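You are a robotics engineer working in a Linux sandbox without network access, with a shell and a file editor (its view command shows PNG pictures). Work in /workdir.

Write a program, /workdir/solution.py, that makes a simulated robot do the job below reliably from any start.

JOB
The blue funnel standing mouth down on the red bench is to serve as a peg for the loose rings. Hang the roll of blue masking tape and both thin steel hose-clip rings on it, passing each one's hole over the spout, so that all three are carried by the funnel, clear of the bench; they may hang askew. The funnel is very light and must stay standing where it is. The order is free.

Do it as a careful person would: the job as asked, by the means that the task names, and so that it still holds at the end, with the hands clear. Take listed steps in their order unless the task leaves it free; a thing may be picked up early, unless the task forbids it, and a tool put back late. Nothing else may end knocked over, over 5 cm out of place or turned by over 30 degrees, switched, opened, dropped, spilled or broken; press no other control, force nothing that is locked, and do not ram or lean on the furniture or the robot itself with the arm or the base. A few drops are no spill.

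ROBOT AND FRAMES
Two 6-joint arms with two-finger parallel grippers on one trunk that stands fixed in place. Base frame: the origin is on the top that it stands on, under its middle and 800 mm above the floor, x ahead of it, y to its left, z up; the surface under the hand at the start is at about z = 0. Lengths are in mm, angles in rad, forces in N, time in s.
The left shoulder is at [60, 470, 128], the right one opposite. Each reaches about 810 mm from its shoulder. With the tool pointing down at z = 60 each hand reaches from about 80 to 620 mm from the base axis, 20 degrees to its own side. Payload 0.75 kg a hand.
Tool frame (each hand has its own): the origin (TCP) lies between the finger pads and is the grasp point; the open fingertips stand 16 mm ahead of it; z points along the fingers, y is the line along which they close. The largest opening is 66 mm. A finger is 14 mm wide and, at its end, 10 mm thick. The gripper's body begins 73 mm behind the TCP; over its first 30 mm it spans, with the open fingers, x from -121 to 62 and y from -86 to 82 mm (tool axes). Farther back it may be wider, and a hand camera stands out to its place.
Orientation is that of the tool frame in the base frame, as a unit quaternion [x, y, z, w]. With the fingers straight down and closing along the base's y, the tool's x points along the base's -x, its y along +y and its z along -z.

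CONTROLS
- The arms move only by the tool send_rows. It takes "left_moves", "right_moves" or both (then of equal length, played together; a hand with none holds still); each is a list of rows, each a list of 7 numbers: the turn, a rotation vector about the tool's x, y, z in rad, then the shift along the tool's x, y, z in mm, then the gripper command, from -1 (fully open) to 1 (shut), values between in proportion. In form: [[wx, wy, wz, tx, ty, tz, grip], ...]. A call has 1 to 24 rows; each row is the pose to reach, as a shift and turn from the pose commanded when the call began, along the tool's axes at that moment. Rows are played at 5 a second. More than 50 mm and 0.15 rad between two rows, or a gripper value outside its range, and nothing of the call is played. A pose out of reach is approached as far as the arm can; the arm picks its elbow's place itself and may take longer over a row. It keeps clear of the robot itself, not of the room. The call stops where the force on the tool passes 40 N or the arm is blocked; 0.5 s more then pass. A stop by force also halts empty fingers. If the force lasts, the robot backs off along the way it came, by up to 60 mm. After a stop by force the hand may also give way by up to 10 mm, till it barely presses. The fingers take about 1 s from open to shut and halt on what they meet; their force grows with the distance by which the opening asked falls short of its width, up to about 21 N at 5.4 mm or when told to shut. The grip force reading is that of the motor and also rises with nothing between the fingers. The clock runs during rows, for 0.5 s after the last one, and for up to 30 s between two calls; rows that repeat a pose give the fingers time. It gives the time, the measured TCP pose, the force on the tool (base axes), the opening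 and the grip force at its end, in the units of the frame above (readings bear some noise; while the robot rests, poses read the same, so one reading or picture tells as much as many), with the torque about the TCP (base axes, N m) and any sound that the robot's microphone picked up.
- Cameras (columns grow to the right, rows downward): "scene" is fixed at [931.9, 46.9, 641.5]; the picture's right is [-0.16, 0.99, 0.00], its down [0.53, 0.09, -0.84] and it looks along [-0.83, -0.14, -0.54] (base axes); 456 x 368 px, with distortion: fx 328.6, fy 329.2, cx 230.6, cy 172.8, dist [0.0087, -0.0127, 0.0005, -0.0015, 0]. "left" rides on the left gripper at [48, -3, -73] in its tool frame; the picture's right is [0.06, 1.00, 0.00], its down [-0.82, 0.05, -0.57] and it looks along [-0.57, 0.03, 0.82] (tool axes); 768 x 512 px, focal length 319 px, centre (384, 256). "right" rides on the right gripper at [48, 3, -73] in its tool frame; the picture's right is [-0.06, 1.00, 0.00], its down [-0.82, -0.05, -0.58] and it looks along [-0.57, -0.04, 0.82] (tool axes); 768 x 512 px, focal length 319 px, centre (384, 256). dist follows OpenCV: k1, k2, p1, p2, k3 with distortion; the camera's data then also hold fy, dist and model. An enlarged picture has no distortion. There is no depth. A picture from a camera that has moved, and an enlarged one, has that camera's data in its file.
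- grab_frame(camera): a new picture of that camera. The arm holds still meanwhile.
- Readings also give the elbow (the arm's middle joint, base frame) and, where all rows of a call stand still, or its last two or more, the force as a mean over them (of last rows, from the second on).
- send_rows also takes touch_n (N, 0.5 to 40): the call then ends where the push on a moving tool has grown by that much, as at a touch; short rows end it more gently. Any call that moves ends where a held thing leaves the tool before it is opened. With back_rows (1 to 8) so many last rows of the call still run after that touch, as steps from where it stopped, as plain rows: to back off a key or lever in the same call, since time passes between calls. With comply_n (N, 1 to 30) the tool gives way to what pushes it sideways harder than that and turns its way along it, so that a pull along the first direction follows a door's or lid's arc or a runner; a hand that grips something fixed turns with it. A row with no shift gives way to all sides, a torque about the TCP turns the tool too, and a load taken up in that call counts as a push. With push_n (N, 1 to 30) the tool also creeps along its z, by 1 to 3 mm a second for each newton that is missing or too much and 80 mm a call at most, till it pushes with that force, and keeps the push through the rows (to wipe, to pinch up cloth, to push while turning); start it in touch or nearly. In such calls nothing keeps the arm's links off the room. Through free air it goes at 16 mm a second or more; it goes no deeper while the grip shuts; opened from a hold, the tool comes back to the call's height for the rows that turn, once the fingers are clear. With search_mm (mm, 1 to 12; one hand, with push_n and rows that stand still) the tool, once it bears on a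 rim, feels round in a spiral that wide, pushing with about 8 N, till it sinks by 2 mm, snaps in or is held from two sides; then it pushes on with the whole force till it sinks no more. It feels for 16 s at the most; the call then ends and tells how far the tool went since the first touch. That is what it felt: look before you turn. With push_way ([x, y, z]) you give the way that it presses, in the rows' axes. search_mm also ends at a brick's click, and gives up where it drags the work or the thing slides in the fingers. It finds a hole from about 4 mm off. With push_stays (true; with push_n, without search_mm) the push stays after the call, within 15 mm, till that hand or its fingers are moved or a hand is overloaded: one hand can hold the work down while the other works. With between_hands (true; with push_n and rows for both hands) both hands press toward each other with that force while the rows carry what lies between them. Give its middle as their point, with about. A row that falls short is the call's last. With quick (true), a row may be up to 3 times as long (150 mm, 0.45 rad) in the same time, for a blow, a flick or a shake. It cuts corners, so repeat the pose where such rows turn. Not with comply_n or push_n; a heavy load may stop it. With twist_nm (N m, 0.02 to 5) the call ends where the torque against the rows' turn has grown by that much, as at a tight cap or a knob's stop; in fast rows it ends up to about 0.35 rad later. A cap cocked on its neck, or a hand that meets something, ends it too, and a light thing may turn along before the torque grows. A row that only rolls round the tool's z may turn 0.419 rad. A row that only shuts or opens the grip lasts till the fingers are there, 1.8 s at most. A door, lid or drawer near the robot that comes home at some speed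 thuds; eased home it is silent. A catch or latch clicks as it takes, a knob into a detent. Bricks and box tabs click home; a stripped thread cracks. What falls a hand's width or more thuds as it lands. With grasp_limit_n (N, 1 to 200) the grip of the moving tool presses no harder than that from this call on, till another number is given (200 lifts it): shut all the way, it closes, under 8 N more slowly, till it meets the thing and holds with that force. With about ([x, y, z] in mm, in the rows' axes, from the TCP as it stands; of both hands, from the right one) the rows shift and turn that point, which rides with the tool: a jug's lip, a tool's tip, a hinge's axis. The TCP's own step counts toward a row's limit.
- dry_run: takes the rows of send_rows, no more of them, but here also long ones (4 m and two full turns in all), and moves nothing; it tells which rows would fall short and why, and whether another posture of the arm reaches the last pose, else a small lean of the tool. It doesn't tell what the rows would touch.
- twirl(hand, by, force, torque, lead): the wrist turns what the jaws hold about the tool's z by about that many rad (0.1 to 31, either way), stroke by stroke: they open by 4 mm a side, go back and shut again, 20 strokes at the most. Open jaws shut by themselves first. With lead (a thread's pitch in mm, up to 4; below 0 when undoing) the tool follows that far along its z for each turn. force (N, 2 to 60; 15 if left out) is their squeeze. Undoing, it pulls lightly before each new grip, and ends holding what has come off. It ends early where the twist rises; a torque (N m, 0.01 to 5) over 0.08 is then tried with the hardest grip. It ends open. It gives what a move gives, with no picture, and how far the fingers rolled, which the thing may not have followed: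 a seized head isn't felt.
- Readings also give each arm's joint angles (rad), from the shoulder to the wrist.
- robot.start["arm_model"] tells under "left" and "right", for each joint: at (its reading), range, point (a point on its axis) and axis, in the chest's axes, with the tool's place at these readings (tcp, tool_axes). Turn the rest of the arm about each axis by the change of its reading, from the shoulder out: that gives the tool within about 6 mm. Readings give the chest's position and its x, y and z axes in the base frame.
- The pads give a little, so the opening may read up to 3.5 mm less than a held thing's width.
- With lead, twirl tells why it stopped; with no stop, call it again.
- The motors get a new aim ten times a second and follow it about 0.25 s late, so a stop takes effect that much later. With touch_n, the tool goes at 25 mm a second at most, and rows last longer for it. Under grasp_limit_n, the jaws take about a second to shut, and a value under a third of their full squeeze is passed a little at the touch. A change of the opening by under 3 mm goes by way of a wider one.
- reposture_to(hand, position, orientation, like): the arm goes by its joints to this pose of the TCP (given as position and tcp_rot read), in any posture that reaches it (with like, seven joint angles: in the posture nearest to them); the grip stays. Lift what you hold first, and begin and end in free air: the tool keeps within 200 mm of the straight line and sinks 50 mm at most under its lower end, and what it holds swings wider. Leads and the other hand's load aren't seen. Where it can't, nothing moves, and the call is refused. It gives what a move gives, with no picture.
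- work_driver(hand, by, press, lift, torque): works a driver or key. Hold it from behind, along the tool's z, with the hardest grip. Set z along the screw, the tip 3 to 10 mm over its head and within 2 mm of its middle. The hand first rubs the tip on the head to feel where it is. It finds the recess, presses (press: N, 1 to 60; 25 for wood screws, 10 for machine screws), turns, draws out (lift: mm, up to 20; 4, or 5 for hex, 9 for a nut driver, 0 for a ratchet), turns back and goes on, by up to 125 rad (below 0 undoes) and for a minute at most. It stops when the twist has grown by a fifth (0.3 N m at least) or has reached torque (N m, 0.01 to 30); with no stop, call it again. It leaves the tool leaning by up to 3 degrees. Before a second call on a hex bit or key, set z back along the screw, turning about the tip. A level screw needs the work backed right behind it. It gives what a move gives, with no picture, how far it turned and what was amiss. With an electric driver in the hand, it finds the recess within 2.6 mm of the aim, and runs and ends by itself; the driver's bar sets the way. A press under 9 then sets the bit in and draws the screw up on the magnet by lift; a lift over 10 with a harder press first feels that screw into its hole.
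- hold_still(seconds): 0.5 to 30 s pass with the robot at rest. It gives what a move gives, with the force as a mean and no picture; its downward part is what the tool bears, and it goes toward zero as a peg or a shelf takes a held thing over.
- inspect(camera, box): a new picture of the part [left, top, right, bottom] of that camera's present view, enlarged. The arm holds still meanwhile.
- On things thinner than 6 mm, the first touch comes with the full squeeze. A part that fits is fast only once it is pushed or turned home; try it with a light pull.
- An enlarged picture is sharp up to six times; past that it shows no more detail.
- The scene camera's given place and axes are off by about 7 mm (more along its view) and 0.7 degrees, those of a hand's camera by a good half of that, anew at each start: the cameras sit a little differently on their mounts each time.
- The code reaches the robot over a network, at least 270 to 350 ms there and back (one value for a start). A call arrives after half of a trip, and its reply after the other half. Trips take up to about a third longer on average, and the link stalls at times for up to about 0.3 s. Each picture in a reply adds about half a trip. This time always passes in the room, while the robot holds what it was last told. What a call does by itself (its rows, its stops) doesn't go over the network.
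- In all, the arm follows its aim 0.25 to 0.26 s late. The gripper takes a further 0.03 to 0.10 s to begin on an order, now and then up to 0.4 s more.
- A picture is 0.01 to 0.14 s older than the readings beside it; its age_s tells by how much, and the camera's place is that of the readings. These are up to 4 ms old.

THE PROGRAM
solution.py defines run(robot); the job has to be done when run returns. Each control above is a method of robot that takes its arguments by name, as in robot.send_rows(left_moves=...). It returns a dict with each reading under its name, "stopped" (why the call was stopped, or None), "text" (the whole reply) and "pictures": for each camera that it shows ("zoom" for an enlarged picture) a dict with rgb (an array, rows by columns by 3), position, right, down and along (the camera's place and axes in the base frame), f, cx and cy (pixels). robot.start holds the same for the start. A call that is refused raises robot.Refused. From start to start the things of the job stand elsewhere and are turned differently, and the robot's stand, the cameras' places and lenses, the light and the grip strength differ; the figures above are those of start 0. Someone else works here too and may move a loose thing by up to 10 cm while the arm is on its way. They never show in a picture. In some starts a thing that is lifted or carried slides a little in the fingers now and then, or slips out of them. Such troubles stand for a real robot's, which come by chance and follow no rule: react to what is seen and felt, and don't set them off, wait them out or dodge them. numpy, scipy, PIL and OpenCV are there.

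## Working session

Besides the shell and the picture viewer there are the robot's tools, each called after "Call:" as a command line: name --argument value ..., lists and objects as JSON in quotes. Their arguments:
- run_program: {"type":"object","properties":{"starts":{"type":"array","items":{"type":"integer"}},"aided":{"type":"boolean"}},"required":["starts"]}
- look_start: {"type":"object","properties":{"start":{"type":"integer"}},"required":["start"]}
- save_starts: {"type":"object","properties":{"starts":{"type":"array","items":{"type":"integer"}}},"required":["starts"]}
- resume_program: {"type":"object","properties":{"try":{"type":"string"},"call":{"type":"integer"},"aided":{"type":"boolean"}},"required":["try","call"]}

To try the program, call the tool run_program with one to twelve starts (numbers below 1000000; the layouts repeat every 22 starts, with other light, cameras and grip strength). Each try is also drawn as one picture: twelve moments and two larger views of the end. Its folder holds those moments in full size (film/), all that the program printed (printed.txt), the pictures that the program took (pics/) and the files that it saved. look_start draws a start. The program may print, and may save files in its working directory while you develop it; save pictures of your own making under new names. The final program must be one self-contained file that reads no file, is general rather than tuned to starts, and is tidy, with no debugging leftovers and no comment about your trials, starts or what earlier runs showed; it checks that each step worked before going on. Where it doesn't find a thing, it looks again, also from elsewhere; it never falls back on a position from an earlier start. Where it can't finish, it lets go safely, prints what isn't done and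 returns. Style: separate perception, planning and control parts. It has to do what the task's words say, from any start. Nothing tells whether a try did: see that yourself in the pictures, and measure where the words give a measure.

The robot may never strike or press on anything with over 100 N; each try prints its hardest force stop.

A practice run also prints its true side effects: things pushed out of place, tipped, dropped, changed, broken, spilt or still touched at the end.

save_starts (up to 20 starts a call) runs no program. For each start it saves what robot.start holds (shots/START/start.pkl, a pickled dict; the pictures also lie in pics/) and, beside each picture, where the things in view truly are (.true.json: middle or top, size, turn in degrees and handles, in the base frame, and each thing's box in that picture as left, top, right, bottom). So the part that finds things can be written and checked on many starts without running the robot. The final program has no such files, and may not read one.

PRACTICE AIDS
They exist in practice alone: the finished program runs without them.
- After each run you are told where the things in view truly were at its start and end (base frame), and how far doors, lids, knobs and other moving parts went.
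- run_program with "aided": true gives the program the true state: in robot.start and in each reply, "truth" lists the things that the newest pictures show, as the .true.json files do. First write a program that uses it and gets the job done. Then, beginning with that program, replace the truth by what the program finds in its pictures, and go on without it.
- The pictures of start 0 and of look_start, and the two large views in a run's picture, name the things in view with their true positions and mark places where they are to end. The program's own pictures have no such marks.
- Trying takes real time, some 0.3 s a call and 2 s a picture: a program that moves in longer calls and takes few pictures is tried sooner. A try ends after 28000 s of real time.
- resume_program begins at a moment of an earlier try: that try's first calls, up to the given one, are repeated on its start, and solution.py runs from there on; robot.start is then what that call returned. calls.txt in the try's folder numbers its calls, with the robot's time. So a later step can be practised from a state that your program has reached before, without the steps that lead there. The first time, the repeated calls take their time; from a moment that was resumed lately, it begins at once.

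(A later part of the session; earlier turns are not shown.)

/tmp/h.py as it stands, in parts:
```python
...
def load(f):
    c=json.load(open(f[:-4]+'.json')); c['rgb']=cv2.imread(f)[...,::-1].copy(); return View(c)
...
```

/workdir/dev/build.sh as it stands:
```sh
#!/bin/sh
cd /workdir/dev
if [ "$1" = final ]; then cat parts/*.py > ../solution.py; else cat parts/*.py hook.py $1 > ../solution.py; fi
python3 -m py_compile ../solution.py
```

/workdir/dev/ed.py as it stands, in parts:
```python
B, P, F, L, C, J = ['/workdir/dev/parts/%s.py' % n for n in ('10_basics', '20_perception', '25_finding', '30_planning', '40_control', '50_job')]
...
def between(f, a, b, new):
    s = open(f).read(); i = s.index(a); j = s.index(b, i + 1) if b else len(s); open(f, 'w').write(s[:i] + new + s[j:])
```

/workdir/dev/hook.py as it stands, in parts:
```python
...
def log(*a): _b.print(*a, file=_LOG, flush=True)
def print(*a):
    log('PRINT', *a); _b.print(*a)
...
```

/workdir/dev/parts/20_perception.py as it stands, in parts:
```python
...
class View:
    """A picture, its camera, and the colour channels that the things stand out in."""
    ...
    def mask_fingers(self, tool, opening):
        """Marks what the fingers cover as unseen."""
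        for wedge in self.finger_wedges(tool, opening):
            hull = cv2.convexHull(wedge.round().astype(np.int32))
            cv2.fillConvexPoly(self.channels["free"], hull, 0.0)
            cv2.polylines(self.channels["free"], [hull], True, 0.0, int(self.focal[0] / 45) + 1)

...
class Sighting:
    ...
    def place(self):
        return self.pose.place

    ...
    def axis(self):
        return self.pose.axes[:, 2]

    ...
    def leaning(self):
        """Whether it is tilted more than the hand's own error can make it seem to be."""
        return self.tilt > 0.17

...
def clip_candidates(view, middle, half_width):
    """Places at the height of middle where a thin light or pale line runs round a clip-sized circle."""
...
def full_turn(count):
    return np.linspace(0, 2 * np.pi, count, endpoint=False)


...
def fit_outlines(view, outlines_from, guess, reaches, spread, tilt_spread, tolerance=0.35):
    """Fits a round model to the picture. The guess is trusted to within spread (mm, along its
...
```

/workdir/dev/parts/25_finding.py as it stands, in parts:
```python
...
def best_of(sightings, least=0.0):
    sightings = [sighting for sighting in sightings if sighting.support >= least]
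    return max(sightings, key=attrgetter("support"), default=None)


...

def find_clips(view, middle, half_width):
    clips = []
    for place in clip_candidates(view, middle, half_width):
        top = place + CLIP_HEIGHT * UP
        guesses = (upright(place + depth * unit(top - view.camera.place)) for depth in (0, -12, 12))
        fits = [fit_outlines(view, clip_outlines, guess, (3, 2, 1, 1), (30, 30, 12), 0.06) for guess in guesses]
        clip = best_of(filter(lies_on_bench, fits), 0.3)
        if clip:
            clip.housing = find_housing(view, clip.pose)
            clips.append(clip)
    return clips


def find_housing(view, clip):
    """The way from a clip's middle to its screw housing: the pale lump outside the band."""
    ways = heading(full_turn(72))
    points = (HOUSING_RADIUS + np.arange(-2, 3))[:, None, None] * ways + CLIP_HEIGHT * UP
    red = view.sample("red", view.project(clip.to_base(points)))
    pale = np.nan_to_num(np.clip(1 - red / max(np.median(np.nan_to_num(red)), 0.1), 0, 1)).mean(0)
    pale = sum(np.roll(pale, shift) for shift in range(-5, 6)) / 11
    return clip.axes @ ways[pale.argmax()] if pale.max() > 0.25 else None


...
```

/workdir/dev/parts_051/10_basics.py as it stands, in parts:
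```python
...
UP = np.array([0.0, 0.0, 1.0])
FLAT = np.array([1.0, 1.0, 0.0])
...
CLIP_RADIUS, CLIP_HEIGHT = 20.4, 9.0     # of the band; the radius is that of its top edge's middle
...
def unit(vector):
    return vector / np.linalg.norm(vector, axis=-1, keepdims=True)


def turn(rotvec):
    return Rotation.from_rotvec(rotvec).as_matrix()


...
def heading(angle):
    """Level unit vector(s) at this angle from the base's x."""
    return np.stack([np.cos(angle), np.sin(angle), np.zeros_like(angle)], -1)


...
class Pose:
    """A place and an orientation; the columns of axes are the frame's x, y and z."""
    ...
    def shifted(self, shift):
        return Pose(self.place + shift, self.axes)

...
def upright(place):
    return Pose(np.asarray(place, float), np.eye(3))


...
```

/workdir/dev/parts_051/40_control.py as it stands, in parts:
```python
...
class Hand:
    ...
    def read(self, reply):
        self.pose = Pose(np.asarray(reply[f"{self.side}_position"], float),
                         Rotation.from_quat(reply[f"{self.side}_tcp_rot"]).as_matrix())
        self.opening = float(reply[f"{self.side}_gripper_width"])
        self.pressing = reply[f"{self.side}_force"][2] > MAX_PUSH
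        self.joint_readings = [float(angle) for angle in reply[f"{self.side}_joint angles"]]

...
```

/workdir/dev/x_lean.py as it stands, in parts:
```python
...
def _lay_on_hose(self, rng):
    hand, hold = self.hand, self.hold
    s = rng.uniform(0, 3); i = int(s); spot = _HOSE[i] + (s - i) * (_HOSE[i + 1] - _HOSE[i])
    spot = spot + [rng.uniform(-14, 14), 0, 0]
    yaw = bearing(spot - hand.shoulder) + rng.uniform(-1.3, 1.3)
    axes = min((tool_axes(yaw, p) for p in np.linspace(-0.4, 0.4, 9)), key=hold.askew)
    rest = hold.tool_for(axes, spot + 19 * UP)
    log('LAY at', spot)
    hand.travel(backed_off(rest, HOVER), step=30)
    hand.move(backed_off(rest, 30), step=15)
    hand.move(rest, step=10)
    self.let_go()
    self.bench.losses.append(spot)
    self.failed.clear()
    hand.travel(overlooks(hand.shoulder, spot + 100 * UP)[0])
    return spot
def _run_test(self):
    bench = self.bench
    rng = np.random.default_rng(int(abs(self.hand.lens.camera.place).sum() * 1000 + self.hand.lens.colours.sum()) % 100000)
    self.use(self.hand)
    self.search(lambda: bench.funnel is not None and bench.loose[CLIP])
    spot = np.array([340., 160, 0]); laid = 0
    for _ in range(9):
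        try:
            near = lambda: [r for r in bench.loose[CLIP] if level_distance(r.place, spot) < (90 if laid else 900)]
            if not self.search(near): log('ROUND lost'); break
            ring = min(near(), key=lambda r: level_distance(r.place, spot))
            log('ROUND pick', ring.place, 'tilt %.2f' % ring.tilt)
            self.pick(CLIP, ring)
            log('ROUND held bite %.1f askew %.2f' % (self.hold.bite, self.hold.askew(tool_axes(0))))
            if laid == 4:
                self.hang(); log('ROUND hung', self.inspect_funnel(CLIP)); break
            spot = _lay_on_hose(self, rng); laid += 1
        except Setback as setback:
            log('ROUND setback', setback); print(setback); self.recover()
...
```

```bash
cd /workdir/runs; for s in 19 41 63 85; do echo == $s; grep -E "ROUND|LAY|truth hose|< choose_grasp|can_close" 052_start$s/log.txt | cut -c1-130 | awk '/truth hose/{t=$0; next} {if($0 ~ /ROUND pick|ROUND setback/) print t; print}' | grep -v "can_close" ; done
```

```text
== 19
      truth hose clip [ 107. -120.    6.] t0 [ 44. 185.   6.] t0
ROUND pick [ 35.8 187.5   6.1] tilt 0.08
< choose_grasp yaw -0.01 pitch -0.15 off 0 room 16  cpu 1.3
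< choose_grasp yaw -0.01 pitch -0.15 off 0 room 16  cpu 1.3
ROUND held bite 7.2 askew 0.17
LAY at [350.9 212.3   0. ]
      truth hose clip [ 107. -120.    6.] t0 [360. 223.  15.] t23
ROUND pick [355.1 218.3  13. ] tilt 0.33
< choose_grasp yaw -0.86 pitch 0.00 off 0 room 16  cpu 1.0
< choose_grasp yaw -0.55 pitch -0.15 off 0 room 16  cpu 0.9
ROUND held bite 7.2 askew 0.19
LAY at [328.9 189.7   0. ]
      truth hose clip [ 107. -120.    6.] t0 [332. 193.  11.] t12
ROUND pick [324.8 188.2   4.8] tilt 0.12
< choose_grasp yaw -0.37 pitch 0.00 off 0 room 16  cpu 1.1
< choose_grasp yaw -0.53 pitch 0.00 off 0 room 16  cpu 1.1
ROUND held bite 7.2 askew 0.22
LAY at [336.9 120.3   0. ]
      truth hose clip [ 107. -120.    6.] t0 [346. 124.  14.] t19
ROUND pick [338.3 118.6  12.1] tilt 0.29
< choose_grasp yaw -0.15 pitch 0.00 off 0 room 16  cpu 0.7
< choose_grasp yaw 0.00 pitch -0.15 off 0 room 16  cpu 0.7
ROUND held bite 8.1 askew 0.10
LAY at [341.9 122.9   0. ]
      truth hose clip [ 107. -120.    6.] t0 [350. 125.  13.] t17
ROUND pick [342.5 118.3  10.3] tilt 0.23
< choose_grasp yaw -0.14 pitch 0.00 off 0 room 16  cpu 1.0
< choose_grasp yaw -0.29 pitch 0.00 off 0 room 16  cpu 1.2
ROUND held bite 8.1 askew 0.23
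ROUND hung True
== 41
      truth hose clip [ 107. -120.    6.] t0 [ 44. 185.   6.] t0
ROUND pick [ 32.4 186.5   9.9] tilt 0.06
< choose_grasp yaw -0.47 pitch 0.00 off 0 room 16  cpu 1.1
< choose_grasp yaw -0.47 pitch 0.00 off 0 room 16  cpu 1.2
ROUND held bite 6.4 askew 0.01
LAY at [322.3 143.5   0. ]
      truth hose clip [ 107. -120.    6.] t0 [327. 149.  11.] t10
ROUND pick [317.4 142.6   3.8] tilt 0.15
< choose_grasp yaw -0.31 pitch 0.18 off 0 room 16  cpu 1.0
< choose_grasp yaw -0.30 pitch 0.18 off 0 room 16  cpu 0.9
ROUND held bite 6.4 askew 0.05
LAY at [331.5 102.5   0. ]
      truth hose clip [ 107. -120.    6.] t0 [334. 104.  11.] t14
ROUND pick [332.8 102.8   6. ] tilt 0.23
< choose_grasp yaw 0.81 pitch 0.00 off 0 room 16  cpu 1.0
      truth hose clip [ 107. -120.    6.] t0 [334. 104.  11.] t14
ROUND setback the hose clip is not where it was
      truth hose clip [ 107. -120.    6.] t0 [334. 104.  11.] t14
ROUND pick [332.7 100.8   8.3] tilt 0.12
< choose_grasp yaw -1.83 pitch 0.00 off 0 room 16  cpu 1.1
< choose_grasp yaw -0.33 pitch 0.18 off 5 room 16  cpu 0.8
ROUND held bite 6.2 askew 0.06
LAY at [346.9 216.3   0. ]
      truth hose clip [ 107. -120.    6.] t0 [342. 223.  15.] t22
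ROUND pick [342.2 216.6  10.1] tilt 0.23
< choose_grasp yaw -0.13 pitch 0.18 off 0 room 16  cpu 0.8
< choose_grasp yaw -0.27 pitch 0.18 off 0 room 16  cpu 1.1
ROUND held bite 6.8 askew 0.19
LAY at [341.6  91.4   0. ]
      truth hose clip [ 107. -120.    6.] t0 [339.  99.  11.] t18
ROUND pick [338.3  89.2   7.8] tilt 0.31
< choose_grasp yaw 0.10 pitch 0.00 off -5 room 16  cpu 1.1
< choose_grasp yaw 1.16 pitch 0.00 off 0 room 16  cpu 0.9
ROUND held bite 7.1 askew 0.32
ROUND hung True
== 63
      truth hose clip [ 107. -120.    6.] t0 [ 44. 185.   6.] t0
ROUND pick [ 38.7 178.9   9.1] tilt 0.09
< choose_grasp yaw -0.59 pitch 0.00 off 0 room 16  cpu 1.2
< choose_grasp yaw -0.47 pitch 0.00 off 0 room 16  cpu 1.2
      truth hose clip [ 107. -120.    6.] t0 [130. 198.   6.] t0
ROUND setback the hose clip is not where it was
      truth hose clip [ 107. -120.    6.] t0 [130. 198.   6.] t0
ROUND pick [ 105.7 -117.    11.9] tilt 0.07
< choose_grasp yaw 3.39 pitch 0.00 off -5 room 16  cpu 1.3
< choose_grasp yaw 3.52 pitch -0.15 off -5 room 16  cpu 1.2
ROUND held bite 7.4 askew 0.16
LAY at [329.8 141.2   0. ]
      truth hose clip [ -69. -201.   24.] t92 [130. 198.   6.] t0
ROUND setback stopped in row 16 (right hand): the held thing left the tool
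      truth hose clip [ -69. -201.   24.] t92 [130. 198.   6.] t0
ROUND pick [114.1 173.7   0.9] tilt 0.04
< choose_grasp yaw -0.45 pitch 0.18 off 0 room 16  cpu 1.2
< choose_grasp yaw -0.46 pitch 0.18 off 0 room 16  cpu 0.8
      truth hose clip [ -69. -201.   24.] t92 [ 95. 226.   6.] t0
ROUND setback the hose clip is not in the fingers
      truth hose clip [ -69. -201.   24.] t92 [ 95. 226.   6.] t0
ROUND pick [ 87.4 222.1   5. ] tilt 0.03
< choose_grasp yaw -0.41 pitch 0.00 off 0 room 16  cpu 0.9
< choose_grasp yaw -0.42 pitch 0.00 off 0 room 16  cpu 0.7
ROUND held bite 7.0 askew 0.02
LAY at [331.7  80.9   0. ]
      truth hose clip [ -69. -201.   24.] t92 [333.  84.  11.] t15
ROUND pick [326.3  80.    7.2] tilt 0.26
< choose_grasp yaw -0.08 pitch 0.18 off 1 room 16  cpu 0.8
< choose_grasp yaw -0.07 pitch 0.18 off 1 room 16  cpu 1.1
ROUND held bite 6.8 askew 0.11
LAY at [342.9  85.7   0. ]
      truth hose clip [ -69. -201.   24.] t92 [354.  89.  14.] t26
ROUND pick [350.5  84.6  11.8] tilt 0.43
< choose_grasp yaw -0.18 pitch 0.00 off 3 room 16  cpu 1.0
< choose_grasp yaw 0.31 pitch 0.00 off 0 room 16  cpu 0.7
      truth hose clip [ -69. -201.   24.] t92 [354.  89.  14.] t26
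ROUND setback the hose clip is not in the fingers
      truth hose clip [ -69. -201.   24.] t92 [354.  89.  14.] t26
ROUND pick [348.8  86.7  13.1] tilt 0.44
< choose_grasp yaw -0.03 pitch 0.00 off 5 room 16  cpu 0.8
< choose_grasp yaw -1.35 pitch 0.00 off -5 room 16  cpu 0.6
      truth hose clip [ -69. -201.   24.] t92 [364.  91.  11.] t15
ROUND setback the hose clip is not in the fingers
      truth hose clip [ -69. -201.   24.] t92 [364.  91.  11.] t15
ROUND pick [361.   86.3   7.7] tilt 0.21
< choose_grasp yaw -2.41 pitch 0.00 off -2 room 16  cpu 0.7
< choose_grasp yaw -2.41 pitch 0.18 off -2 room 16  cpu 0.8
ROUND held bite 7.6 askew 0.14
LAY at [350.6 210.8   0. ]
      truth hose clip [ -69. -201.   24.] t92 [349. 222.  13.] t17
ROUND pick [342.8 213.8   6.9] tilt 0.24
< choose_grasp yaw 0.01 pitch 0.00 off 0 room 16  cpu 1.1
< choose_grasp yaw -0.31 pitch 0.00 off 0 room 16  cpu 1.1
ROUND held bite 6.1 askew 0.31
LAY at [329.7  85.7   0. ]
== 85
      truth hose clip [ 107. -120.    6.] t0 [ 44. 185.   6.] t0
ROUND pick [ 40.6 185.    9.9] tilt 0.12
< choose_grasp yaw -0.44 pitch 0.18 off 0 room 16  cpu 1.2
< choose_grasp yaw -0.48 pitch 0.00 off 0 room 16  cpu 1.2
ROUND held bite 7.1 askew 0.02
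LAY at [327.2 124.4   0. ]
      truth hose clip [ 107. -120.    6.] t0 [332. 129.  11.] t13
ROUND pick [324.9 125.1   7.5] tilt 0.11
< choose_grasp yaw -0.17 pitch 0.18 off 0 room 16  cpu 0.9
< choose_grasp yaw -0.31 pitch 0.00 off 0 room 16  cpu 0.7
ROUND held bite 8.3 askew 0.26
LAY at [349.6 224.6   0. ]
      truth hose clip [ 107. -120.    6.] t0 [350. 225.  14.] t21
ROUND pick [341.8 218.9   8.9] tilt 0.32
< choose_grasp yaw 0.02 pitch 0.00 off 2 room 16  cpu 0.7
< choose_grasp yaw -0.29 pitch 0.00 off 0 room 16  cpu 1.1
ROUND held bite 6.2 askew 0.39
LAY at [359.  226.7   0. ]
      truth hose clip [ 107. -120.    6.] t0 [354. 227.  16.] t36
ROUND pick [348.9 225.1  14.8] tilt 0.56
< choose_grasp yaw -0.10 pitch -0.15 off 5 room 16  cpu 0.9
< choose_grasp yaw -0.39 pitch 0.00 off 5 room 16  cpu 1.2
ROUND held bite 5.6 askew 0.30
LAY at [353.  205.1   0. ]
      truth hose clip [ 107. -120.    6.] t0 [350. 205.  14.] t19
ROUND pick [349.9 200.7  11.5] tilt 0.22
< choose_grasp yaw -2.55 pitch 0.42 off 0 room 16  cpu 1.1
< choose_grasp yaw -2.68 pitch 0.18 off 0 room 16  cpu 1.2
ROUND held bite 6.3 askew 0.45
ROUND hung True
```

```bash
cd /workdir/runs; f=052_start63/log.txt; n=$(grep -n "LAY at \[329.8" $f | cut -d: -f1); sed -n "$((n-6)),$((n+8))p" $f | cut -c1-200; echo ...; n=$(grep -n "ROUND pick \[114.1" $f | cut -d: -f1); sed -n "$n,$((n+52))p" $f | grep -v "err \|look\|^[<>]" | cut -c1-170
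```

```text
      truth hose clip [ 103. -127.   36.] t2 [130. 198.   6.] t0
     err [-0.7 -2.8 -5.4] [-1.1  0.3  0.2]
  #63 look 30 zoom
     fit held s=0.33 at [ 108.5 -135.    33.2] tilt [3.1 6.2] | in tool [-0.8 -0.  17.5] [ 9.1 -0. ]
< pick  cpu 35.3
ROUND held bite 7.4 askew 0.16
LAY at [329.8 141.2   0. ]
  #64 rows r n=24 d=[ 104.   -63.3 -140.4] t=162.6 p=[ 110.6 -114.5  197.4] w=30.2 F=[ 2. 15.  4.] stopped in row 16 (right hand): the held thing left the tool; the commanded pose is now the measured 
    TEXT ['heard: thud']
      truth hose clip [ -69. -201.   24.] t92 [130. 198.   6.] t0
ROUND setback stopped in row 16 (right hand): the held thing left the tool
PRINT stopped in row 16 (right hand): the held thing left the tool
> let_go
  #65 rows r n=3 d=[0. 0. 0.] t=164.5 p=[ 110.2 -115.3  196.8] w=66.0 F=[-0.  8. -1.] 
  #66 rows r n=2 d=[0. 0. 0.] t=165.8 p=[ 110.2 -115.4  197. ] w=66.0 F=[ 1.  9. -0.] 
...
ROUND pick [114.1 173.7   0.9] tilt 0.04
  #68 rows r n=2 d=[ 0.1  0.3 -2.7] t=170.1 p=[ 109.9 -116.7  199.8] w=66.0 F=[ 0.  2. -7.] 
  #69 reposture [ 109.9 -116.7  199.8] [ 109.9 -116.6  199.9] None
  #70 rows r n=24 d=[153.  191.6 -47.9] t=176.9 p=[ 296.4 -263.8  262. ] w=66.0 F=[ 4.  4. -4.] 
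  #71 rows r n=18 d=[114.8 -49.6 -29.8] t=181.4 p=[ 328.1 -386.8  297.7] w=66.0 F=[ 1.  1. -7.] 
  #72 rows l n=18 d=[  79.1 -328.8  108.8] t=186.0 p=[154.4  96.6 195.8] w=66.1 F=[-3. 18. -7.] 
     fit spout at [183.7  74.3 116.4] | in tool [-58.5  21.5  60.3]
     fit clip s=0.90 at [123.4 189.7  -0.2] tilt [-1.   2.3] | in tool [  8.3 -11.  218.7] [26.   0.5]
  #76 rows l n=19 d=[ 80.2 -21.8 117.1] t=195.0 p=[103.2 208.3 125.6] w=66.1 F=[-1. -1.  6.] 
     fit clip s=0.94 at [120.3 191.9   4.7] tilt [-1.3  1.9] | in tool [  1.3  -8.5 122.3] [-8.8  1.7]
  #80 rows l n=2 d=[ 4.1  0.  -8. ] t=200.1 p=[ 99.7 210.6 126.5] w=66.1 F=[  1. -12.   3.] 
     fit clip s=0.94 at [119.7 192.1   4.6] tilt [-1.6  1.8] | in tool [  1.6  -6.8 124.6] [-10.5   0.6]
  #82 rows l n=8 d=[ 2.   1.2 68.9] t=204.7 p=[109.8 202.9  66.2] w=66.1 F=[-2. -2.  8.] 
     fit clip s=0.93 at [120.3 192.8   3.3] tilt [-1.6  2. ] | in tool [ 1.1 -4.4 63.8] [-10.8   0.8]
  #84 rows l n=4 d=[-0.6 -0.8 24.5] t=208.2 p=[115.  199.9  41.5] w=66.1 F=[-1. -3.  7.] 
     fit clip s=0.93 at [120.8 193.    3.1] tilt [-1.7  2. ] | in tool [ 1.1 -3.2 39.1] [-10.4   0.1]
  #86 rows l n=4 d=[-3.3  2.2 22.7] t=212.2 p=[124.2 197.1  19.9] w=66.1 F=[-1. -2.  6.] 
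  #87 rows l n=2 d=[ -2.1 -10.   -8.6] t=213.4 p=[121.  194.5  20.6] w=66.1 F=[ 0.  3. -7.] 
     fit clip s=0.94 at [121.4 193.4   2.6] tilt [-1.9  1.9] | in tool [ 3.9 -0.6 17.6] [-10.2  -0.2]
     can_close off -0.2 -0.7 0.8
  #89 rows l n=3 d=[0. 0. 0.] t=217.8 p=[121.  193.2  21.8] w=40.3 F=[ 2.  0. -0.] 
  #90 rows l n=7 d=[  0.5  -0.3 -36. ] t=220.1 p=[113.2 199.2  53.6] w=29.8 F=[  0.   2. -10.] 
      truth hose clip [ -69. -201.   24.] t92 [ 95. 226.   6.] t0
ROUND setback the hose clip is not in the fingers
PRINT the hose clip is not in the fingers
  #91 rows l n=3 d=[0. 0. 0.] t=221.9 p=[113.1 198.5  55.2] w=65.9 F=[ 1.  2. -8.] 
  #92 rows l n=13 d=[  3.5  -0.7 -90.6] t=225.4 p=[ 93.2 210.3 140.8] w=65.9 F=[ 2. -1. -8.] 
```

```bash
cd /workdir/runs; f=052_start63/log.txt; n=$(grep -n "ROUND pick \[350.5" $f | cut -d: -f1); sed -n "$n,$((n+125))p" $f | grep -v "err \|^>\|spout" | cut -c1-150 | grep -v "look [0-9]* *$" | head -90
```

```text
ROUND pick [350.5  84.6  11.8] tilt 0.43
< choose_grasp yaw -0.18 pitch 0.00 off 3 room 16  cpu 1.0
  #152 rows l n=15 d=[-21.5  -7.5  84.2] t=369.8 p=[352.9  82.1 127.6] w=65.9 F=[ 3. -3.  6.] 
  #154 look 60 zoom
     fit clip s=0.46 at [351.6  88.4  23.6] tilt [ 8.3 -0. ] | in tool [  2.5   4.5 103.6] [-8.4  2.1]
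     fit clip s=0.43 at [392.7  87.2  29.4] tilt [10.8 -2.6] | in tool [-38.2  10.5  97.9] [-11.3   0. ]
< choose_grasp yaw 0.31 pitch 0.00 off 0 room 16  cpu 0.7
  #156 rows l n=13 d=[-30.6  14.9 -38.4] t=378.3 p=[384.7  89.4 148.1] w=65.9 F=[ 18. -20.   4.] 
  #157 look 61 zoom
     fit clip s=0.90 at [349.1  88.4  11.4] tilt [23.6  4.8] | in tool [ 15.5   1.4 139.6] [-16.9   0.7]
  #158 rows l n=9 d=[19.   6.1 78.3] t=383.1 p=[355.9  91.9  73.1] w=65.9 F=[ 13. -15.  -1.] 
  #159 look 62 zoom
     fit clip s=0.44 at [350.3  89.   19. ] tilt [11.8 -0.5] | in tool [ 6.4 -1.5 53.7] [-11.4  -3.7]
  #160 rows l n=3 d=[ 3.5  2.  32.2] t=386.7 p=[354.7  90.7  58.6] w=65.9 F=[ 2. -3.  6.] 
  #161 look 63 zoom
     fit clip s=0.41 at [344.6  87.7  13.8] tilt [13.  4.] | in tool [10.3 -0.1 44.4] [-13.9   0.1]
  #162 rows l n=4 d=[ 6.1  1.4 27.9] t=390.7 p=[348.9  89.7  31.1] w=65.9 F=[ 3. -2.  6.] 
  #163 look 64 zoom
     fit clip s=0.41 at [349.   88.5  21.6] tilt [ 8.3 -0.8] | in tool [-0.1 -1.9  8.6] [-7.6 -3.3]
     fit clip s=0.33 at [340.7  88.   14.4] tilt [7.2 4.9] | in tool [ 7.9  0.1 15.7] [-8.4  2.5]
  #164 rows l n=3 d=[ -5.2  -4.6 -12.4] t=395.3 p=[351.4  88.3  38.9] w=65.9 F=[-11.  13.  -1.] 
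  #165 look 65 zoom
     fit clip s=0.40 at [352.2  88.5  23.1] tilt [ 1.5 -1.6] | in tool [-3.  -1.3 15.2] [6.9 1.4]
     fit clip s=0.39 at [340.   84.7  21.3] tilt [5.2 1.8] | in tool [ 9.3 -1.4 18.8] [2.4 3.5]
  #166 rows l n=3 d=[ -2.7   1.7 -12.2] t=399.1 p=[356.5  91.6  36.8] w=65.9 F=[ 12. -15.  -2.] 
  #167 rows l n=2 d=[ 1.  -5.7 -8.2] t=400.4 p=[355.4  88.8  41.3] w=65.9 F=[-0.  1. -7.] 
     can_close off -0.4 0.0 -0.3
  #168 rows l n=3 d=[0. 0. 0.] t=402.3 p=[355.4  87.8  42.4] w=29.9 F=[ 6. -7. -5.] 
  #169 rows l n=7 d=[  0.7   0.  -35.1] t=404.6 p=[355.7  86.3  77.7] w=29.9 F=[-2.  3. -8.] 
ROUND setback the hose clip is not in the fingers
PRINT the hose clip is not in the fingers
  #170 rows l n=3 d=[0. 0. 0.] t=406.7 p=[356.   85.8  78.6] w=65.8 F=[ 1. -1. -5.] 
  #171 rows l n=13 d=[  0.8  -0.8 -91.6] t=410.2 p=[357.7  83.6 168.9] w=65.8 F=[-1.  3. -7.] 
  #172 rows l n=4 d=[ -0.4  -1.6 -14.7] t=411.9 p=[357.3  84.3 199.8] w=65.8 F=[-13.  18. -10.] 
< let_go  cpu 0.0
     fit clip s=0.86 at [348.8  86.7  13.1] tilt [24.2  4.6] | in tool [  4.2   0.1 186.7] [-23.7  -1.6]
ROUND pick [348.8  86.7  13.1] tilt 0.44
< choose_grasp yaw -0.03 pitch 0.00 off 5 room 16  cpu 0.8
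  #175 rows l n=11 d=[ 4.3  1.  76.9] t=419.5 p=[351.1  83.2 128.2] w=65.8 F=[ 2. -1.  5.] 
  #177 look 68 zoom
     fit clip s=0.47 at [351.3  88.4  22.7] tilt [ 8.8 -1.5] | in tool [  0.5   3.8 104.8] [-9.2 -0.5]
     fit clip s=0.41 at [394.7  85.8  25.1] tilt [ 9.4 -2.4] | in tool [-43.1   2.4 102.6] [-9.8 -1.4]
< choose_grasp yaw -1.35 pitch 0.00 off -5 room 16  cpu 0.6
  #179 rows l n=23 d=[-39.3   2.2 -38.2] t=429.1 p=[390.   81.9 146.1] w=65.8 F=[ 19. -22.   5.] 
  #180 look 69 zoom
     fit clip s=0.88 at [353.7  85.7  10.7] tilt [-6.5 13.9] | in tool [  2.4 -16.2 139. ] [ 18.9 -10.8]
  #181 rows l n=9 d=[  6.8 -20.4  77. ] t=434.4 p=[359.7  88.9  74.6] w=65.8 F=[ 12. -14.  -1.] 
  #182 look 70 zoom
     fit clip s=0.89 at [348.9  87.   11. ] tilt [23.8  5. ] | in tool [  1.4 -11.6  63.3] [-0.3 24.7]
  #183 rows l n=4 d=[ 2.1 -4.6 42.2] t=438.6 p=[356.9  86.8  50.2] w=65.8 F=[ 2. -2.  5.] 
  #184 look 71 zoom
     fit clip s=0.88 at [348.8  87.4  10.6] tilt [23.6  5.1] | in tool [ 3.1 -8.5 39.2] [-0.1 24.5]
  #185 rows l n=4 d=[ 1.  -0.2 22.8] t=442.8 p=[355.1  87.4  26.4] w=65.8 F=[ 3. -4.  4.] 
  #186 rows l n=2 d=[-4.8  3.5 -5.1] t=444.0 p=[356.8  86.2  26.8] w=65.8 F=[-3.  4.  0.] 
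  #187 look 72 zoom
     fit clip s=0.89 at [349.   88.   10.2] tilt [23.4  5.1] | in tool [ 4.3 -8.2 16.1] [-0.5 23.9]
     can_close off -1.7 -0.3 1.2
  #188 rows l n=3 d=[0. 0. 0.] t=448.2 p=[357.7  85.5  27.6] w=30.3 F=[-8.  9.  0.] 
      truth hose clip [ -69. -201.   24.] t92 [366.  91.  12.] t23
  #189 rows l n=7 d=[ -1.8   0.1 -48.7] t=450.4 p=[358.2  86.7  58.5] w=30.0 F=[-1.  2. -9.] 
      truth hose clip [ -69. -201.   24.] t92 [364.  91.  11.] t15
ROUND setback the hose clip is not in the fingers
PRINT the hose clip is not in the fingers
  #190 rows l n=3 d=[0. 0. 0.] t=452.3 p=[358.5  85.5  62.5] w=65.9 F=[  8. -10.  -2.] 
  #191 rows l n=13 d=[ -0.1  -1.4 -90.4] t=455.8 p=[357.6  87.  148.6] w=65.9 F=[ 0.  2. -8.] 
  #192 rows l n=5 d=[ -1.5   0.1 -36.4] t=457.7 p=[357.1  87.3 202.8] w=65.9 F=[-13.  18.  -8.] 
< let_go  cpu 0.0
     fit clip s=0.88 at [361.   86.3   7.7] tilt [11.8  2.6] | in tool [  0.2   3.2 194.9] [-0.4 12.1]
ROUND pick [361.   86.3   7.7] tilt 0.21
< choose_grasp yaw -2.41 pitch 0.00 off -2 room 16  cpu 0.7
  #195 rows l n=19 d=[-1.   4.9 80.3] t=467.1 p=[362.   83.9 126.8] w=65.9 F=[ 3. -5.  6.] 
  #197 look 75 zoom
     fit clip s=0.90 at [359.3  87.4   7.5] tilt [11.7  3. ] | in tool [ -0.1  -5.7 118.5] [11.2  5.7]
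< choose_grasp yaw -2.41 pitch 0.18 off -2 room 16  cpu 0.8
  #199 rows l n=4 d=[ 21.3  -2.8 -21. ] t=473.5 p=[375.5 100.9 130. ] w=65.9 F=[ 10. -11.  -1.] 
  #200 look 76 zoom
     fit clip s=0.90 at [360.1  87.8   8.5] tilt [11.8  3.2] | in tool [  2.9  -0.5 123. ] [0.7 4.9]
  #201 rows l n=7 d=[ 2.3 -0.1 78.2] t=478.1 p=[369.5  92.8  71.8] w=65.9 F=[ 3. -2.  5.] 
  #202 look 77 zoom
     fit clip s=0.93 at [359.9  88.9   7.5] tilt [11.8  2.8] | in tool [ 2.9 -4.5 64.3] [0.6 5.8]
  #203 rows l n=4 d=[ 0.6 -1.4 24.2] t=482.3 p=[365.9  91.7  48.1] w=65.9 F=[ 4. -3.  5.] 
  #204 look 78 zoom
     fit clip s=0.94 at [360.1  89.3   7.5] tilt [11.7  3. ] | in tool [ 2.3 -3.6 40.4] [0.6 5.7]
  #205 rows l n=4 d=[ 0.1 -0.1 21.9] t=486.5 p=[362.8  88.8  26.5] w=65.9 F=[ 3. -2.  5.] 
  #206 look 79 zoom
```

```bash
cd /workdir/dev; cat > /tmp/e.py <<'E'
from ed import *
between(F,'def find_clips(view, middle, half_width):','def find_housing(','''def fit_clip(view, place):
    """The clip that shows where a level one at this place would. If that fits only in part, it may be leaning."""
    top = place + CLIP_HEIGHT * UP

    def best_fit(depths, leans, least):
        guesses = (Pose(top + depth * unit(top - view.camera.place), turn(lean)) @ upright(-CLIP_HEIGHT * UP)
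                   for depth, lean in product(depths, leans))
        fits = (fit_outlines(view, clip_outlines, guess, (3, 2, 1, 1), (30, 30, 12), 0.06) for guess in guesses)
        return best_of(filter(lies_on_bench, fits), least)

    clip = best_fit((0, -12, 12), [np.zeros(3)], 0.3)
    if clip and clip.support < 0.7:
        return best_fit([0], 0.4 * heading(full_turn(6)), clip.support + 0.2) or clip
    return clip


def find_clips(view, middle, half_width):
    clips = filter(None, (fit_clip(view, place) for place in clip_candidates(view, middle, half_width)))
    return [replace(clip, housing=find_housing(view, clip.pose)) for clip in clips]


''')
E
sed -n '/def between/,/^$/p' ed.py; PYTHONPATH=. python3 /tmp/e.py; sed -n 26,56p parts/25_finding.py
cat > tl2.py <<'E'
from common import *
import re
def views(run):
    D=pickle.load(open('/workdir/runs/%s/data.pkl'%run,'rb'))
    def mk(i):
        d=D[i]; c=dict(d['cam']); c['rgb']=cv2.imdecode(c['rgb'],1); v=View(c)
        if d['mount'] is not None: v.camera=v.camera.shifted(d['R']@d['mount'])
        v.mask_fingers(Pose(d['p'],d['R']),d['w']); return v
    return mk
for run in sys.argv[1:]:
    mk=views(run); L=open('/workdir/runs/%s/log.txt'%run).read().split('\n'); last=None
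    for i,l in enumerate(L):
        m=re.match(r'\s+#\d+ look (\d+) zoom',l)
        if not m: continue
        f=re.match(r'\s+fit clip s=([\d.]+) at \[(.*?)\] tilt \[(.*?)\]',L[i+1])
        if f and float(f[1])>0.7: last=np.array(list(map(float,f[2].split()))); continue
        if not f and 'setback' not in L[i+1]: continue
        P=np.array(list(map(float,f[2].split()))) if f else last
        r=best_of(find_clips(mk(int(m[1])),P*FLAT+10*UP,25))
        print(run,m[1],f and f.groups(),'->',r and ('%.2f'%r.support,r.place.round(),np.degrees(r.axis[:2]).round()))
E
python3 tl2.py 052_start19 052_start41 052_start63 052_start85
```

```text
def between(f, a, b, new):
    s = open(f).read(); i = s.index(a); j = s.index(b, i + 1) if b else len(s); open(f, 'w').write(s[:i] + new + s[j:])
    return [tape for tape in find_blue(view, TAPE_PATTERN, tape_outlines, middle, half_width) if tape.support > 0.3]


def fit_clip(view, place):
    """The clip that shows where a level one at this place would. If that fits only in part, it may be leaning."""
    top = place + CLIP_HEIGHT * UP

    def best_fit(depths, leans, least):
        guesses = (Pose(top + depth * unit(top - view.camera.place), turn(lean)) @ upright(-CLIP_HEIGHT * UP)
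                   for depth, lean in product(depths, leans))
        fits = (fit_outlines(view, clip_outlines, guess, (3, 2, 1, 1), (30, 30, 12), 0.06) for guess in guesses)
        return best_of(filter(lies_on_bench, fits), least)

    clip = best_fit((0, -12, 12), [np.zeros(3)], 0.3)
    if clip and clip.support < 0.7:
        return best_fit([0], 0.4 * heading(full_turn(6)), clip.support + 0.2) or clip
    return clip


def find_clips(view, middle, half_width):
    clips = filter(None, (fit_clip(view, place) for place in clip_candidates(view, middle, half_width)))
    return [replace(clip, housing=find_housing(view, clip.pose)) for clip in clips]


def find_housing(view, clip):
    """The way from a clip's middle to its screw housing: the pale lump outside the band."""
    ways = heading(full_turn(72))
    points = (HOUSING_RADIUS + np.arange(-2, 3))[:, None, None] * ways + CLIP_HEIGHT * UP
    red = view.sample("red", view.project(clip.to_base(points)))
    pale = np.nan_to_num(np.clip(1 - red / max(np.median(np.nan_to_num(red)), 0.1), 0, 1)).mean(0)
    pale = sum(np.roll(pale, shift) for shift in range(-5, 6)) / 11
052_start19 1 ('0.46', ' 27.2 191.9   7.1', '-2.6  2.9') -> ('0.46', array([ 27., 192.,   8.]), array([-3.,  3.]))
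052_start19 3 ('0.30', '398.3 481.7  26.1', '  5.5 -10.1') -> None
052_start19 9 ('0.41', '388.4  79.6  29.7', ' 8.1 -1.4') -> ('0.41', array([390.,  80.,  28.]), array([ 8., -1.]))
052_start41 2 ('0.47', ' 29.5 187.2  18. ', '-1.   1.7') -> ('0.47', array([ 29., 187.,  17.]), array([-1.,  2.]))
052_start63 1 ('0.51', ' 36.6 192.6   9.6', '-2.9  2.7') -> ('0.51', array([ 37., 193.,  10.]), array([-3.,  3.]))
052_start63 12 None -> None
052_start63 19 ('0.34', '373.9  81.7  -0.4', ' 7.1 -3. ') -> ('0.34', array([375.,  83.,  -2.]), array([ 7., -3.]))
052_start63 60 ('0.46', '351.6  88.4  23.6', ' 8.3 -0. ') -> ('0.91', array([349.,  87.,  12.]), array([24.,  5.]))
052_start63 62 ('0.44', '350.3  89.   19. ', '11.8 -0.5') -> ('0.92', array([348.,  88.,  11.]), array([24.,  4.]))
052_start63 63 ('0.41', '344.6  87.7  13.8', '13.  4.') -> ('0.92', array([348.,  88.,  11.]), array([24.,  4.]))
052_start63 64 ('0.41', '349.   88.5  21.6', ' 8.3 -0.8') -> ('0.40', array([341.,  88.,  16.]), array([12.,  8.]))
052_start63 65 ('0.40', '352.2  88.5  23.1', ' 1.5 -1.6') -> ('0.92', array([348.,  88.,  10.]), array([24.,  5.]))
052_start63 68 ('0.47', '351.3  88.4  22.7', ' 8.8 -1.5') -> ('0.90', array([349.,  87.,  12.]), array([24.,  4.]))
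052_start85 2 ('0.64', ' 32.9 187.    9.9', '-1.2  3.3') -> ('0.64', array([ 33., 187.,  10.]), array([-1.,  3.]))
052_start85 49 ('0.54', '354.5 204.2  12.9', '-10.7  -1.6') -> ('0.88', array([356., 205.,  11.]), array([-16.,  -5.]))
```

```bash
cd /workdir/dev; cat > slips.py <<'E'
import re,glob,sys,numpy as np
for f in sorted(glob.glob('/workdir/runs/0[3-5]*/log.txt')):
    L=open(f).read().split('\n'); prev={}
    for i,l in enumerate(L):
        m=re.match(r'\s+#\d+ rows (\w) n=(\d+) .* p=\[(.*?)\] w=([\d.]+)',l)
        if not m: continue
        w=float(m[4]); pw=prev.get(m[1],66); prev[m[1]]=w
        if 38<pw<56 and pw!=46 and 29<w<31.5 and abs(pw-46)>0.35:
            p=np.array(list(map(float,m[3].split())))
            t=[x for x in L[i+1:i+5] if 'truth hose' in x]
            ds=[]
            if t:
                for q in re.findall(r'\[(.*?)\] t(\d+)',t[0]):
                    c=np.array(list(map(float,q[0].split()))); ds.append((round(float(np.hypot(*(c-p)[:2]))),int(c[2]),int(q[1])))
            print(f[14:-8],'w%.0f'%pw,'z%.0f'%p[2],'stop' if 'left the tool' in l else '    ',ds)
E
python3 slips.py | cut -c1-90
```

```text
031_start53 w40 z191 stop [(172, 65, 23), (62, 5, 175)]
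031_start57 w40 z192 stop [(61, 6, 0), (164, 66, 23)]
031_start61 w41 z52 stop [(310, 6, 0), (11, 6, 0)]
031_start61 w39 z201 stop [(72, 6, 0), (297, 6, 0)]
033_start71 w41 z176 stop [(48, 19, 91), (247, 66, 22)]
033_start76 w39 z92 stop [(352, 6, 0), (12, 6, 0)]
036_start2 w47 z200 stop [(246, 6, 0), (142, 6, 0)]
039_start0 w50 z45      [(289, 6, 0), (27, 7, 1)]
039_start11 w39 z88 stop [(360, 6, 0), (10, 6, 0)]
040_start5 w41 z203      [(87, 6, 0), (141, 6, 0)]
040_start6 w39 z47      [(178, 6, 0), (14, 6, 0)]
040_start6 w48 z201 stop [(187, 6, 0), (461, -423, 91)]
041_start6 w50 z199 stop [(173, -715, 73), (131, 6, 0)]
043_start6 w40 z51      [(21, 6, 0), (168, 6, 0)]
043_start6 w39 z200 stop [(112, 6, 0), (113, 5, 175)]
044_start78 w41 z46      [(15, 6, 0), (215, 6, 0)]
044_start79 w40 z184 stop [(79, 5, 175), (143, 6, 0)]
044_start80 w50 z97 stop [(170, 11, 10), (351, 6, 0)]
044_start82 w39 z50      [(313, 6, 0), (24, 6, 0)]
045_start91 w39 z51      [(182, 6, 0), (27, 11, 6)]
045_start92 w40 z197 stop [(229, 66, 23), (47, 19, 91)]
045_start98 w39 z51      [(208, 66, 17), (9, 6, 0)]
049_start104 w40 z193 stop [(27, 6, 0), (254, 6, 0)]
049_start104 w41 z185 stop [(79, 5, 175), (123, 6, 0)]
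049_start109 w48 z48 stop [(164, 6, 0), (27, 6, 0)]
049_start109 w41 z54      [(19, 7, 3), (115, 6, 0)]
049_start91 w39 z54      [(159, 65, 22), (43, 7, 1)]
052_start63 w41 z197 stop [(199, 24, 92), (313, 6, 0)]
052_start63 w40 z54      [(440, 24, 92), (32, 6, 0)]
```

```bash
cd /workdir/dev; sed -i 's/if laid == 4:/if laid == 6:/; s/for _ in range(9):/for _ in range(11):/; s/rng.uniform(-14, 14)/rng.uniform(-8, 18)/' x_lean.py; ./build.sh x_lean.py
```

```text
(no output)
```

Call:
run_program --starts '[63,107,129]' --aided true

```text
start 63: the program ran to its end; ended at 549 s after 193 calls; force stops 0; side effects: none; picture: runs/053_start63/film.png
truly, at the start (base frame, mm): masking tape middle [254.0, 253.0, 13.0], turned 153.0 degrees; funnel middle [177.0, 81.0, 63.0], turned -169.0 degrees; hose clip middle [107.0, -120.0, 6.0], turned -21.0 degrees; hose clip middle [44.0, 185.0, 6.0], turned 68.0 degrees; spray button middle [441.0, 523.0, 214.0], slid to -0.0 (shut 0.0, open 3.0); C-clamp screw middle [278.0, -477.0, 13.0], turned to 0.0 degrees (shut 0.0, open 16920.0); tin of brake grease middle [515.0, -430.0, 15.0], turned -80.0 degrees; pink shop rag middle [404.0, -605.0, 14.0]; caliper guide pin middle [435.0, -329.0, 7.0], turned -99.0 degrees; measuring jug middle [605.0, -525.0, 73.0], turned -20.0 degrees; C-clamp foot middle [274.0, -371.0, 13.0], slid to 0.0 (shut 0.0, open 118.0); blue C-clamp middle [307.0, -318.0, 13.0], turned -88.0 degrees; brake cleaner can middle [441.0, 523.0, 103.0], turned -160.0 degrees; lid middle [650.0, -385.0, 216.0], turned -82.0 degrees; black worn brake pad middle [195.0, -480.0, 5.0], turned -97.0 degrees; brake fluid bottle middle [650.0, -385.0, 112.0], turned -82.0 degrees
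truly, at the end (base frame, mm): masking tape middle [254.0, 253.0, 13.0], turned 153.0 degrees; funnel middle [177.0, 81.0, 63.0], turned -169.0 degrees; hose clip middle [107.0, -120.0, 6.0], turned -21.0 degrees; hose clip middle [376.0, 76.0, 19.0], turned 83.0 degrees; spray button middle [441.0, 523.0, 214.0], slid to -0.0 (shut 0.0, open 3.0); brake cleaner can middle [441.0, 523.0, 103.0], turned -160.0 degrees; old dirty brake caliper right sleeve middle [285.0, 379.0, 35.0], slid to 0.0 (shut 0.0, open 58.0); old dirty brake caliper piston middle [263.0, 429.0, 37.0], slid to 8.4 (shut 0.0, open 16.0); old dirty brake caliper middle [264.0, 429.0, 36.0], turned -94.0 degrees; clean new outer brake pad middle [442.0, 407.0, 41.0], turned -110.0 degrees; clean new inner brake pad middle [486.0, 391.0, 41.0], turned -110.0 degrees; red charger clamp middle [643.0, 352.0, 235.0], turned 25.0 degrees; grey-brown brake caliper middle [504.0, 384.0, 36.0], turned -110.0 degrees; red clamp lever middle [640.0, 351.0, 208.0], turned to 5.7 degrees (shut 0.0, open 24.0); brake hose middle [581.0, 364.0, 71.0], turned to 0.1 degrees (shut 0.0, open 50.0); hose fitting middle [572.0, 356.0, 61.0], turned to 0.0 degrees (shut 0.0, open 10.0)
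truly, parts that move: spray button slides from 0 (shut) to 3 (open) mm: -0 at the start, -0 to -0 on the way, -0 at the end; C-clamp screw turns from 0 (shut) to 16920 (open) degrees: 0 at the start, 0 to 0 on the way, 0 at the end; C-clamp foot slides from 0 (shut) to 118 (open) mm: 0 at the start, 0 to 0 on the way, 0 at the end; old dirty brake caliper piston slides from 0 (shut) to 16 (open) mm: 8.4 at the start, 8.4 to 8.4 on the way, 8.4 at the end; old dirty brake caliper right sleeve slides from 0 (shut) to 58 (open) mm: 0 at the start, 0 to 0 on the way, 0 at the end; old dirty brake caliper bleed screw turns from 0 (shut) to 90 (open) degrees: 0 at the start, 0 to 0 on the way, 0 at the end; old dirty brake caliper left sleeve slides from 0 (shut) to 58 (open) mm: 0 at the start, 0 to 0 on the way, 0 at the end; vernier slider slides from 0 (shut) to 150 (open) mm: 30 at the start, 30 to 30 on the way, 30 at the end
the hose clip is not in the fingers
the hose clip is not in the fingers

start 107: the program ran to its end; ended at 617 s after 256 calls; force stops 0; side effects: none; picture: runs/053_start107/film.png
truly, at the start (base frame, mm): masking tape middle [254.0, 253.0, 13.0], turned 153.0 degrees; funnel middle [177.0, 81.0, 63.0], turned -169.0 degrees; hose clip middle [107.0, -120.0, 6.0], turned -21.0 degrees; hose clip middle [44.0, 185.0, 6.0], turned 68.0 degrees; spray button middle [441.0, 523.0, 214.0], slid to -0.0 (shut 0.0, open 3.0); C-clamp screw middle [278.0, -477.0, 13.0], turned to 0.0 degrees (shut 0.0, open 16920.0); tin of brake grease middle [515.0, -430.0, 15.0], turned -80.0 degrees; pink shop rag middle [404.0, -605.0, 14.0]; caliper guide pin middle [435.0, -329.0, 7.0], turned -99.0 degrees; measuring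 jug middle [605.0, -525.0, 73.0], turned -20.0 degrees; C-clamp foot middle [274.0, -371.0, 13.0], slid to 0.0 (shut 0.0, open 118.0); blue C-clamp middle [307.0, -318.0, 13.0], turned -88.0 degrees; lid middle [650.0, -385.0, 216.0], turned -82.0 degrees; old dirty brake caliper bleed screw middle [333.0, 402.0, 39.0], turned to 0.0 degrees (shut 0.0, open 90.0); brake cleaner can middle [441.0, 523.0, 103.0], turned -160.0 degrees; old dirty brake caliper right sleeve middle [285.0, 379.0, 35.0], slid to 0.0 (shut 0.0, open 58.0)
truly, at the end (base frame, mm): masking tape middle [252.0, 255.0, 13.0], turned 155.0 degrees; funnel middle [177.0, 81.0, 63.0], turned -169.0 degrees; hose clip middle [107.0, -120.0, 6.0], turned -21.0 degrees; hose clip middle [186.0, 72.0, 65.0], turned -5.0 degrees; C-clamp screw middle [278.0, -477.0, 13.0], turned to 0.0 degrees (shut 0.0, open 16920.0); tin of brake grease middle [515.0, -430.0, 15.0], turned -80.0 degrees; pink shop rag middle [404.0, -605.0, 14.0]; caliper guide pin middle [435.0, -329.0, 7.0], turned -99.0 degrees; measuring jug middle [605.0, -525.0, 73.0], turned -20.0 degrees; C-clamp foot middle [274.0, -371.0, 13.0], slid to 0.0 (shut 0.0, open 118.0); blue C-clamp middle [307.0, -318.0, 13.0], turned -88.0 degrees; old rusty brake caliper left sleeve middle [293.0, -82.0, 35.0], slid to 0.0 (shut 0.0, open 58.0); lid middle [650.0, -385.0, 216.0], turned -82.0 degrees; black worn brake pad middle [195.0, -480.0, 5.0], turned -97.0 degrees; brake fluid bottle middle [650.0, -385.0, 112.0], turned -82.0 degrees; old rusty brake caliper piston middle [273.0, -134.0, 37.0], slid to 8.4 (shut 0.0, open 16.0)
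truly, parts that move: spray button slides from 0 (shut) to 3 (open) mm: -0 at the start, -0 to -0 on the way, -0 at the end; C-clamp screw turns from 0 (shut) to 16920 (open) degrees: 0 at the start, 0 to 0 on the way, 0 at the end; C-clamp foot slides from 0 (shut) to 118 (open) mm: 0 at the start, 0 to 0 on the way, 0 at the end; old dirty brake caliper bleed screw turns from 0 (shut) to 90 (open) degrees: 0 at the start, 0 to 0 on the way, 0 at the end; old dirty brake caliper right sleeve slides from 0 (shut) to 58 (open) mm: 0 at the start, 0 to 0 on the way, 0 at the end; old dirty brake caliper piston slides from 0 (shut) to 16 (open) mm: 8.4 at the start, 8.4 to 8.4 on the way, 8.4 at the end; old dirty brake caliper left sleeve slides from 0 (shut) to 58 (open) mm: 0 at the start, 0 to 0 on the way, 0 at the end; vernier slider slides from 0 (shut) to 150 (open) mm: 30 at the start, 30 to 30 on the way, 30 at the end
the hose clip is not in the fingers
the hose clip is not in the fingers

start 129: the program ran to its end; ended at 607 s after 231 calls; force stops 0; side effects: none; picture: runs/053_start129/film.png
truly, at the start (base frame, mm): masking tape middle [254.0, 253.0, 13.0], turned 153.0 degrees; funnel middle [177.0, 81.0, 63.0], turned -169.0 degrees; hose clip middle [107.0, -120.0, 6.0], turned -21.0 degrees; hose clip middle [44.0, 185.0, 6.0], turned 68.0 degrees; tin of brake grease middle [515.0, -430.0, 15.0], turned -80.0 degrees; pink shop rag middle [404.0, -605.0, 14.0]; caliper guide pin middle [435.0, -329.0, 7.0], turned -99.0 degrees; measuring jug middle [605.0, -525.0, 73.0], turned -20.0 degrees; blue C-clamp middle [307.0, -318.0, 13.0], turned -88.0 degrees; spray button middle [441.0, 523.0, 214.0], slid to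 -0.0 (shut 0.0, open 3.0); brake fluid bottle middle [650.0, -385.0, 112.0], turned -82.0 degrees; rusty worn brake pad middle [200.0, -305.0, 5.0], turned -82.0 degrees; steel parts dish middle [530.0, -240.0, 21.0], turned -90.0 degrees; caliper guide pin middle [410.0, -199.0, 7.0], turned -84.0 degrees; old dirty brake caliper bleed screw middle [333.0, 402.0, 39.0], turned to 0.0 degrees (shut 0.0, open 90.0); old dirty brake caliper right sleeve middle [285.0, 379.0, 35.0], slid to 0.0 (shut 0.0, open 58.0)
truly, at the end (base frame, mm): masking tape middle [254.0, 253.0, 13.0], turned 153.0 degrees; funnel middle [177.0, 81.0, 63.0], turned -170.0 degrees; hose clip middle [107.0, -120.0, 6.0], turned -21.0 degrees; hose clip middle [182.0, 93.0, 65.0], turned -153.0 degrees; C-clamp screw middle [278.0, -477.0, 13.0], turned to 0.0 degrees (shut 0.0, open 16920.0); tin of brake grease middle [515.0, -430.0, 15.0], turned -80.0 degrees; pink shop rag middle [404.0, -605.0, 14.0]; caliper guide pin middle [435.0, -329.0, 7.0], turned -99.0 degrees; measuring jug middle [605.0, -525.0, 73.0], turned -20.0 degrees; blue C-clamp middle [307.0, -318.0, 13.0], turned -88.0 degrees; old rusty brake caliper left sleeve middle [293.0, -82.0, 35.0], slid to 0.0 (shut 0.0, open 58.0); black worn brake pad middle [195.0, -480.0, 5.0], turned -97.0 degrees; brake fluid bottle middle [650.0, -385.0, 112.0], turned -82.0 degrees; old rusty brake caliper piston middle [273.0, -134.0, 37.0], slid to 8.4 (shut 0.0, open 16.0); old rusty brake caliper bleed screw middle [342.0, -103.0, 39.0], turned to 0.0 degrees (shut 0.0, open 90.0); old rusty brake caliper middle [274.0, -134.0, 36.0], turned -83.0 degrees
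truly, parts that move: spray button slides from 0 (shut) to 3 (open) mm: -0 at the start, -0 to -0 on the way, -0 at the end; old dirty brake caliper bleed screw turns from 0 (shut) to 90 (open) degrees: 0 at the start, 0 to 0 on the way, 0 at the end; old dirty brake caliper right sleeve slides from 0 (shut) to 58 (open) mm: 0 at the start, 0 to 0 on the way, 0 at the end; old dirty brake caliper piston slides from 0 (shut) to 16 (open) mm: 8.4 at the start, 8.4 to 8.4 on the way, 8.4 at the end; old dirty brake caliper left sleeve slides from 0 (shut) to 58 (open) mm: 0 at the start, 0 to 0 on the way, 0 at the end; C-clamp screw turns from 0 (shut) to 16920 (open) degrees: 0 at the start, 0 to 0 on the way, 0 at the end; C-clamp foot slides from 0 (shut) to 118 (open) mm: 0 at the start, 0 to 0 on the way, 0 at the end; old rusty brake caliper left sleeve slides from 0 (shut) to 58 (open) mm: 0 at the start, 0 to 0 on the way, 0 at the end
stopped in row 7 (left hand): the held thing left the tool
```

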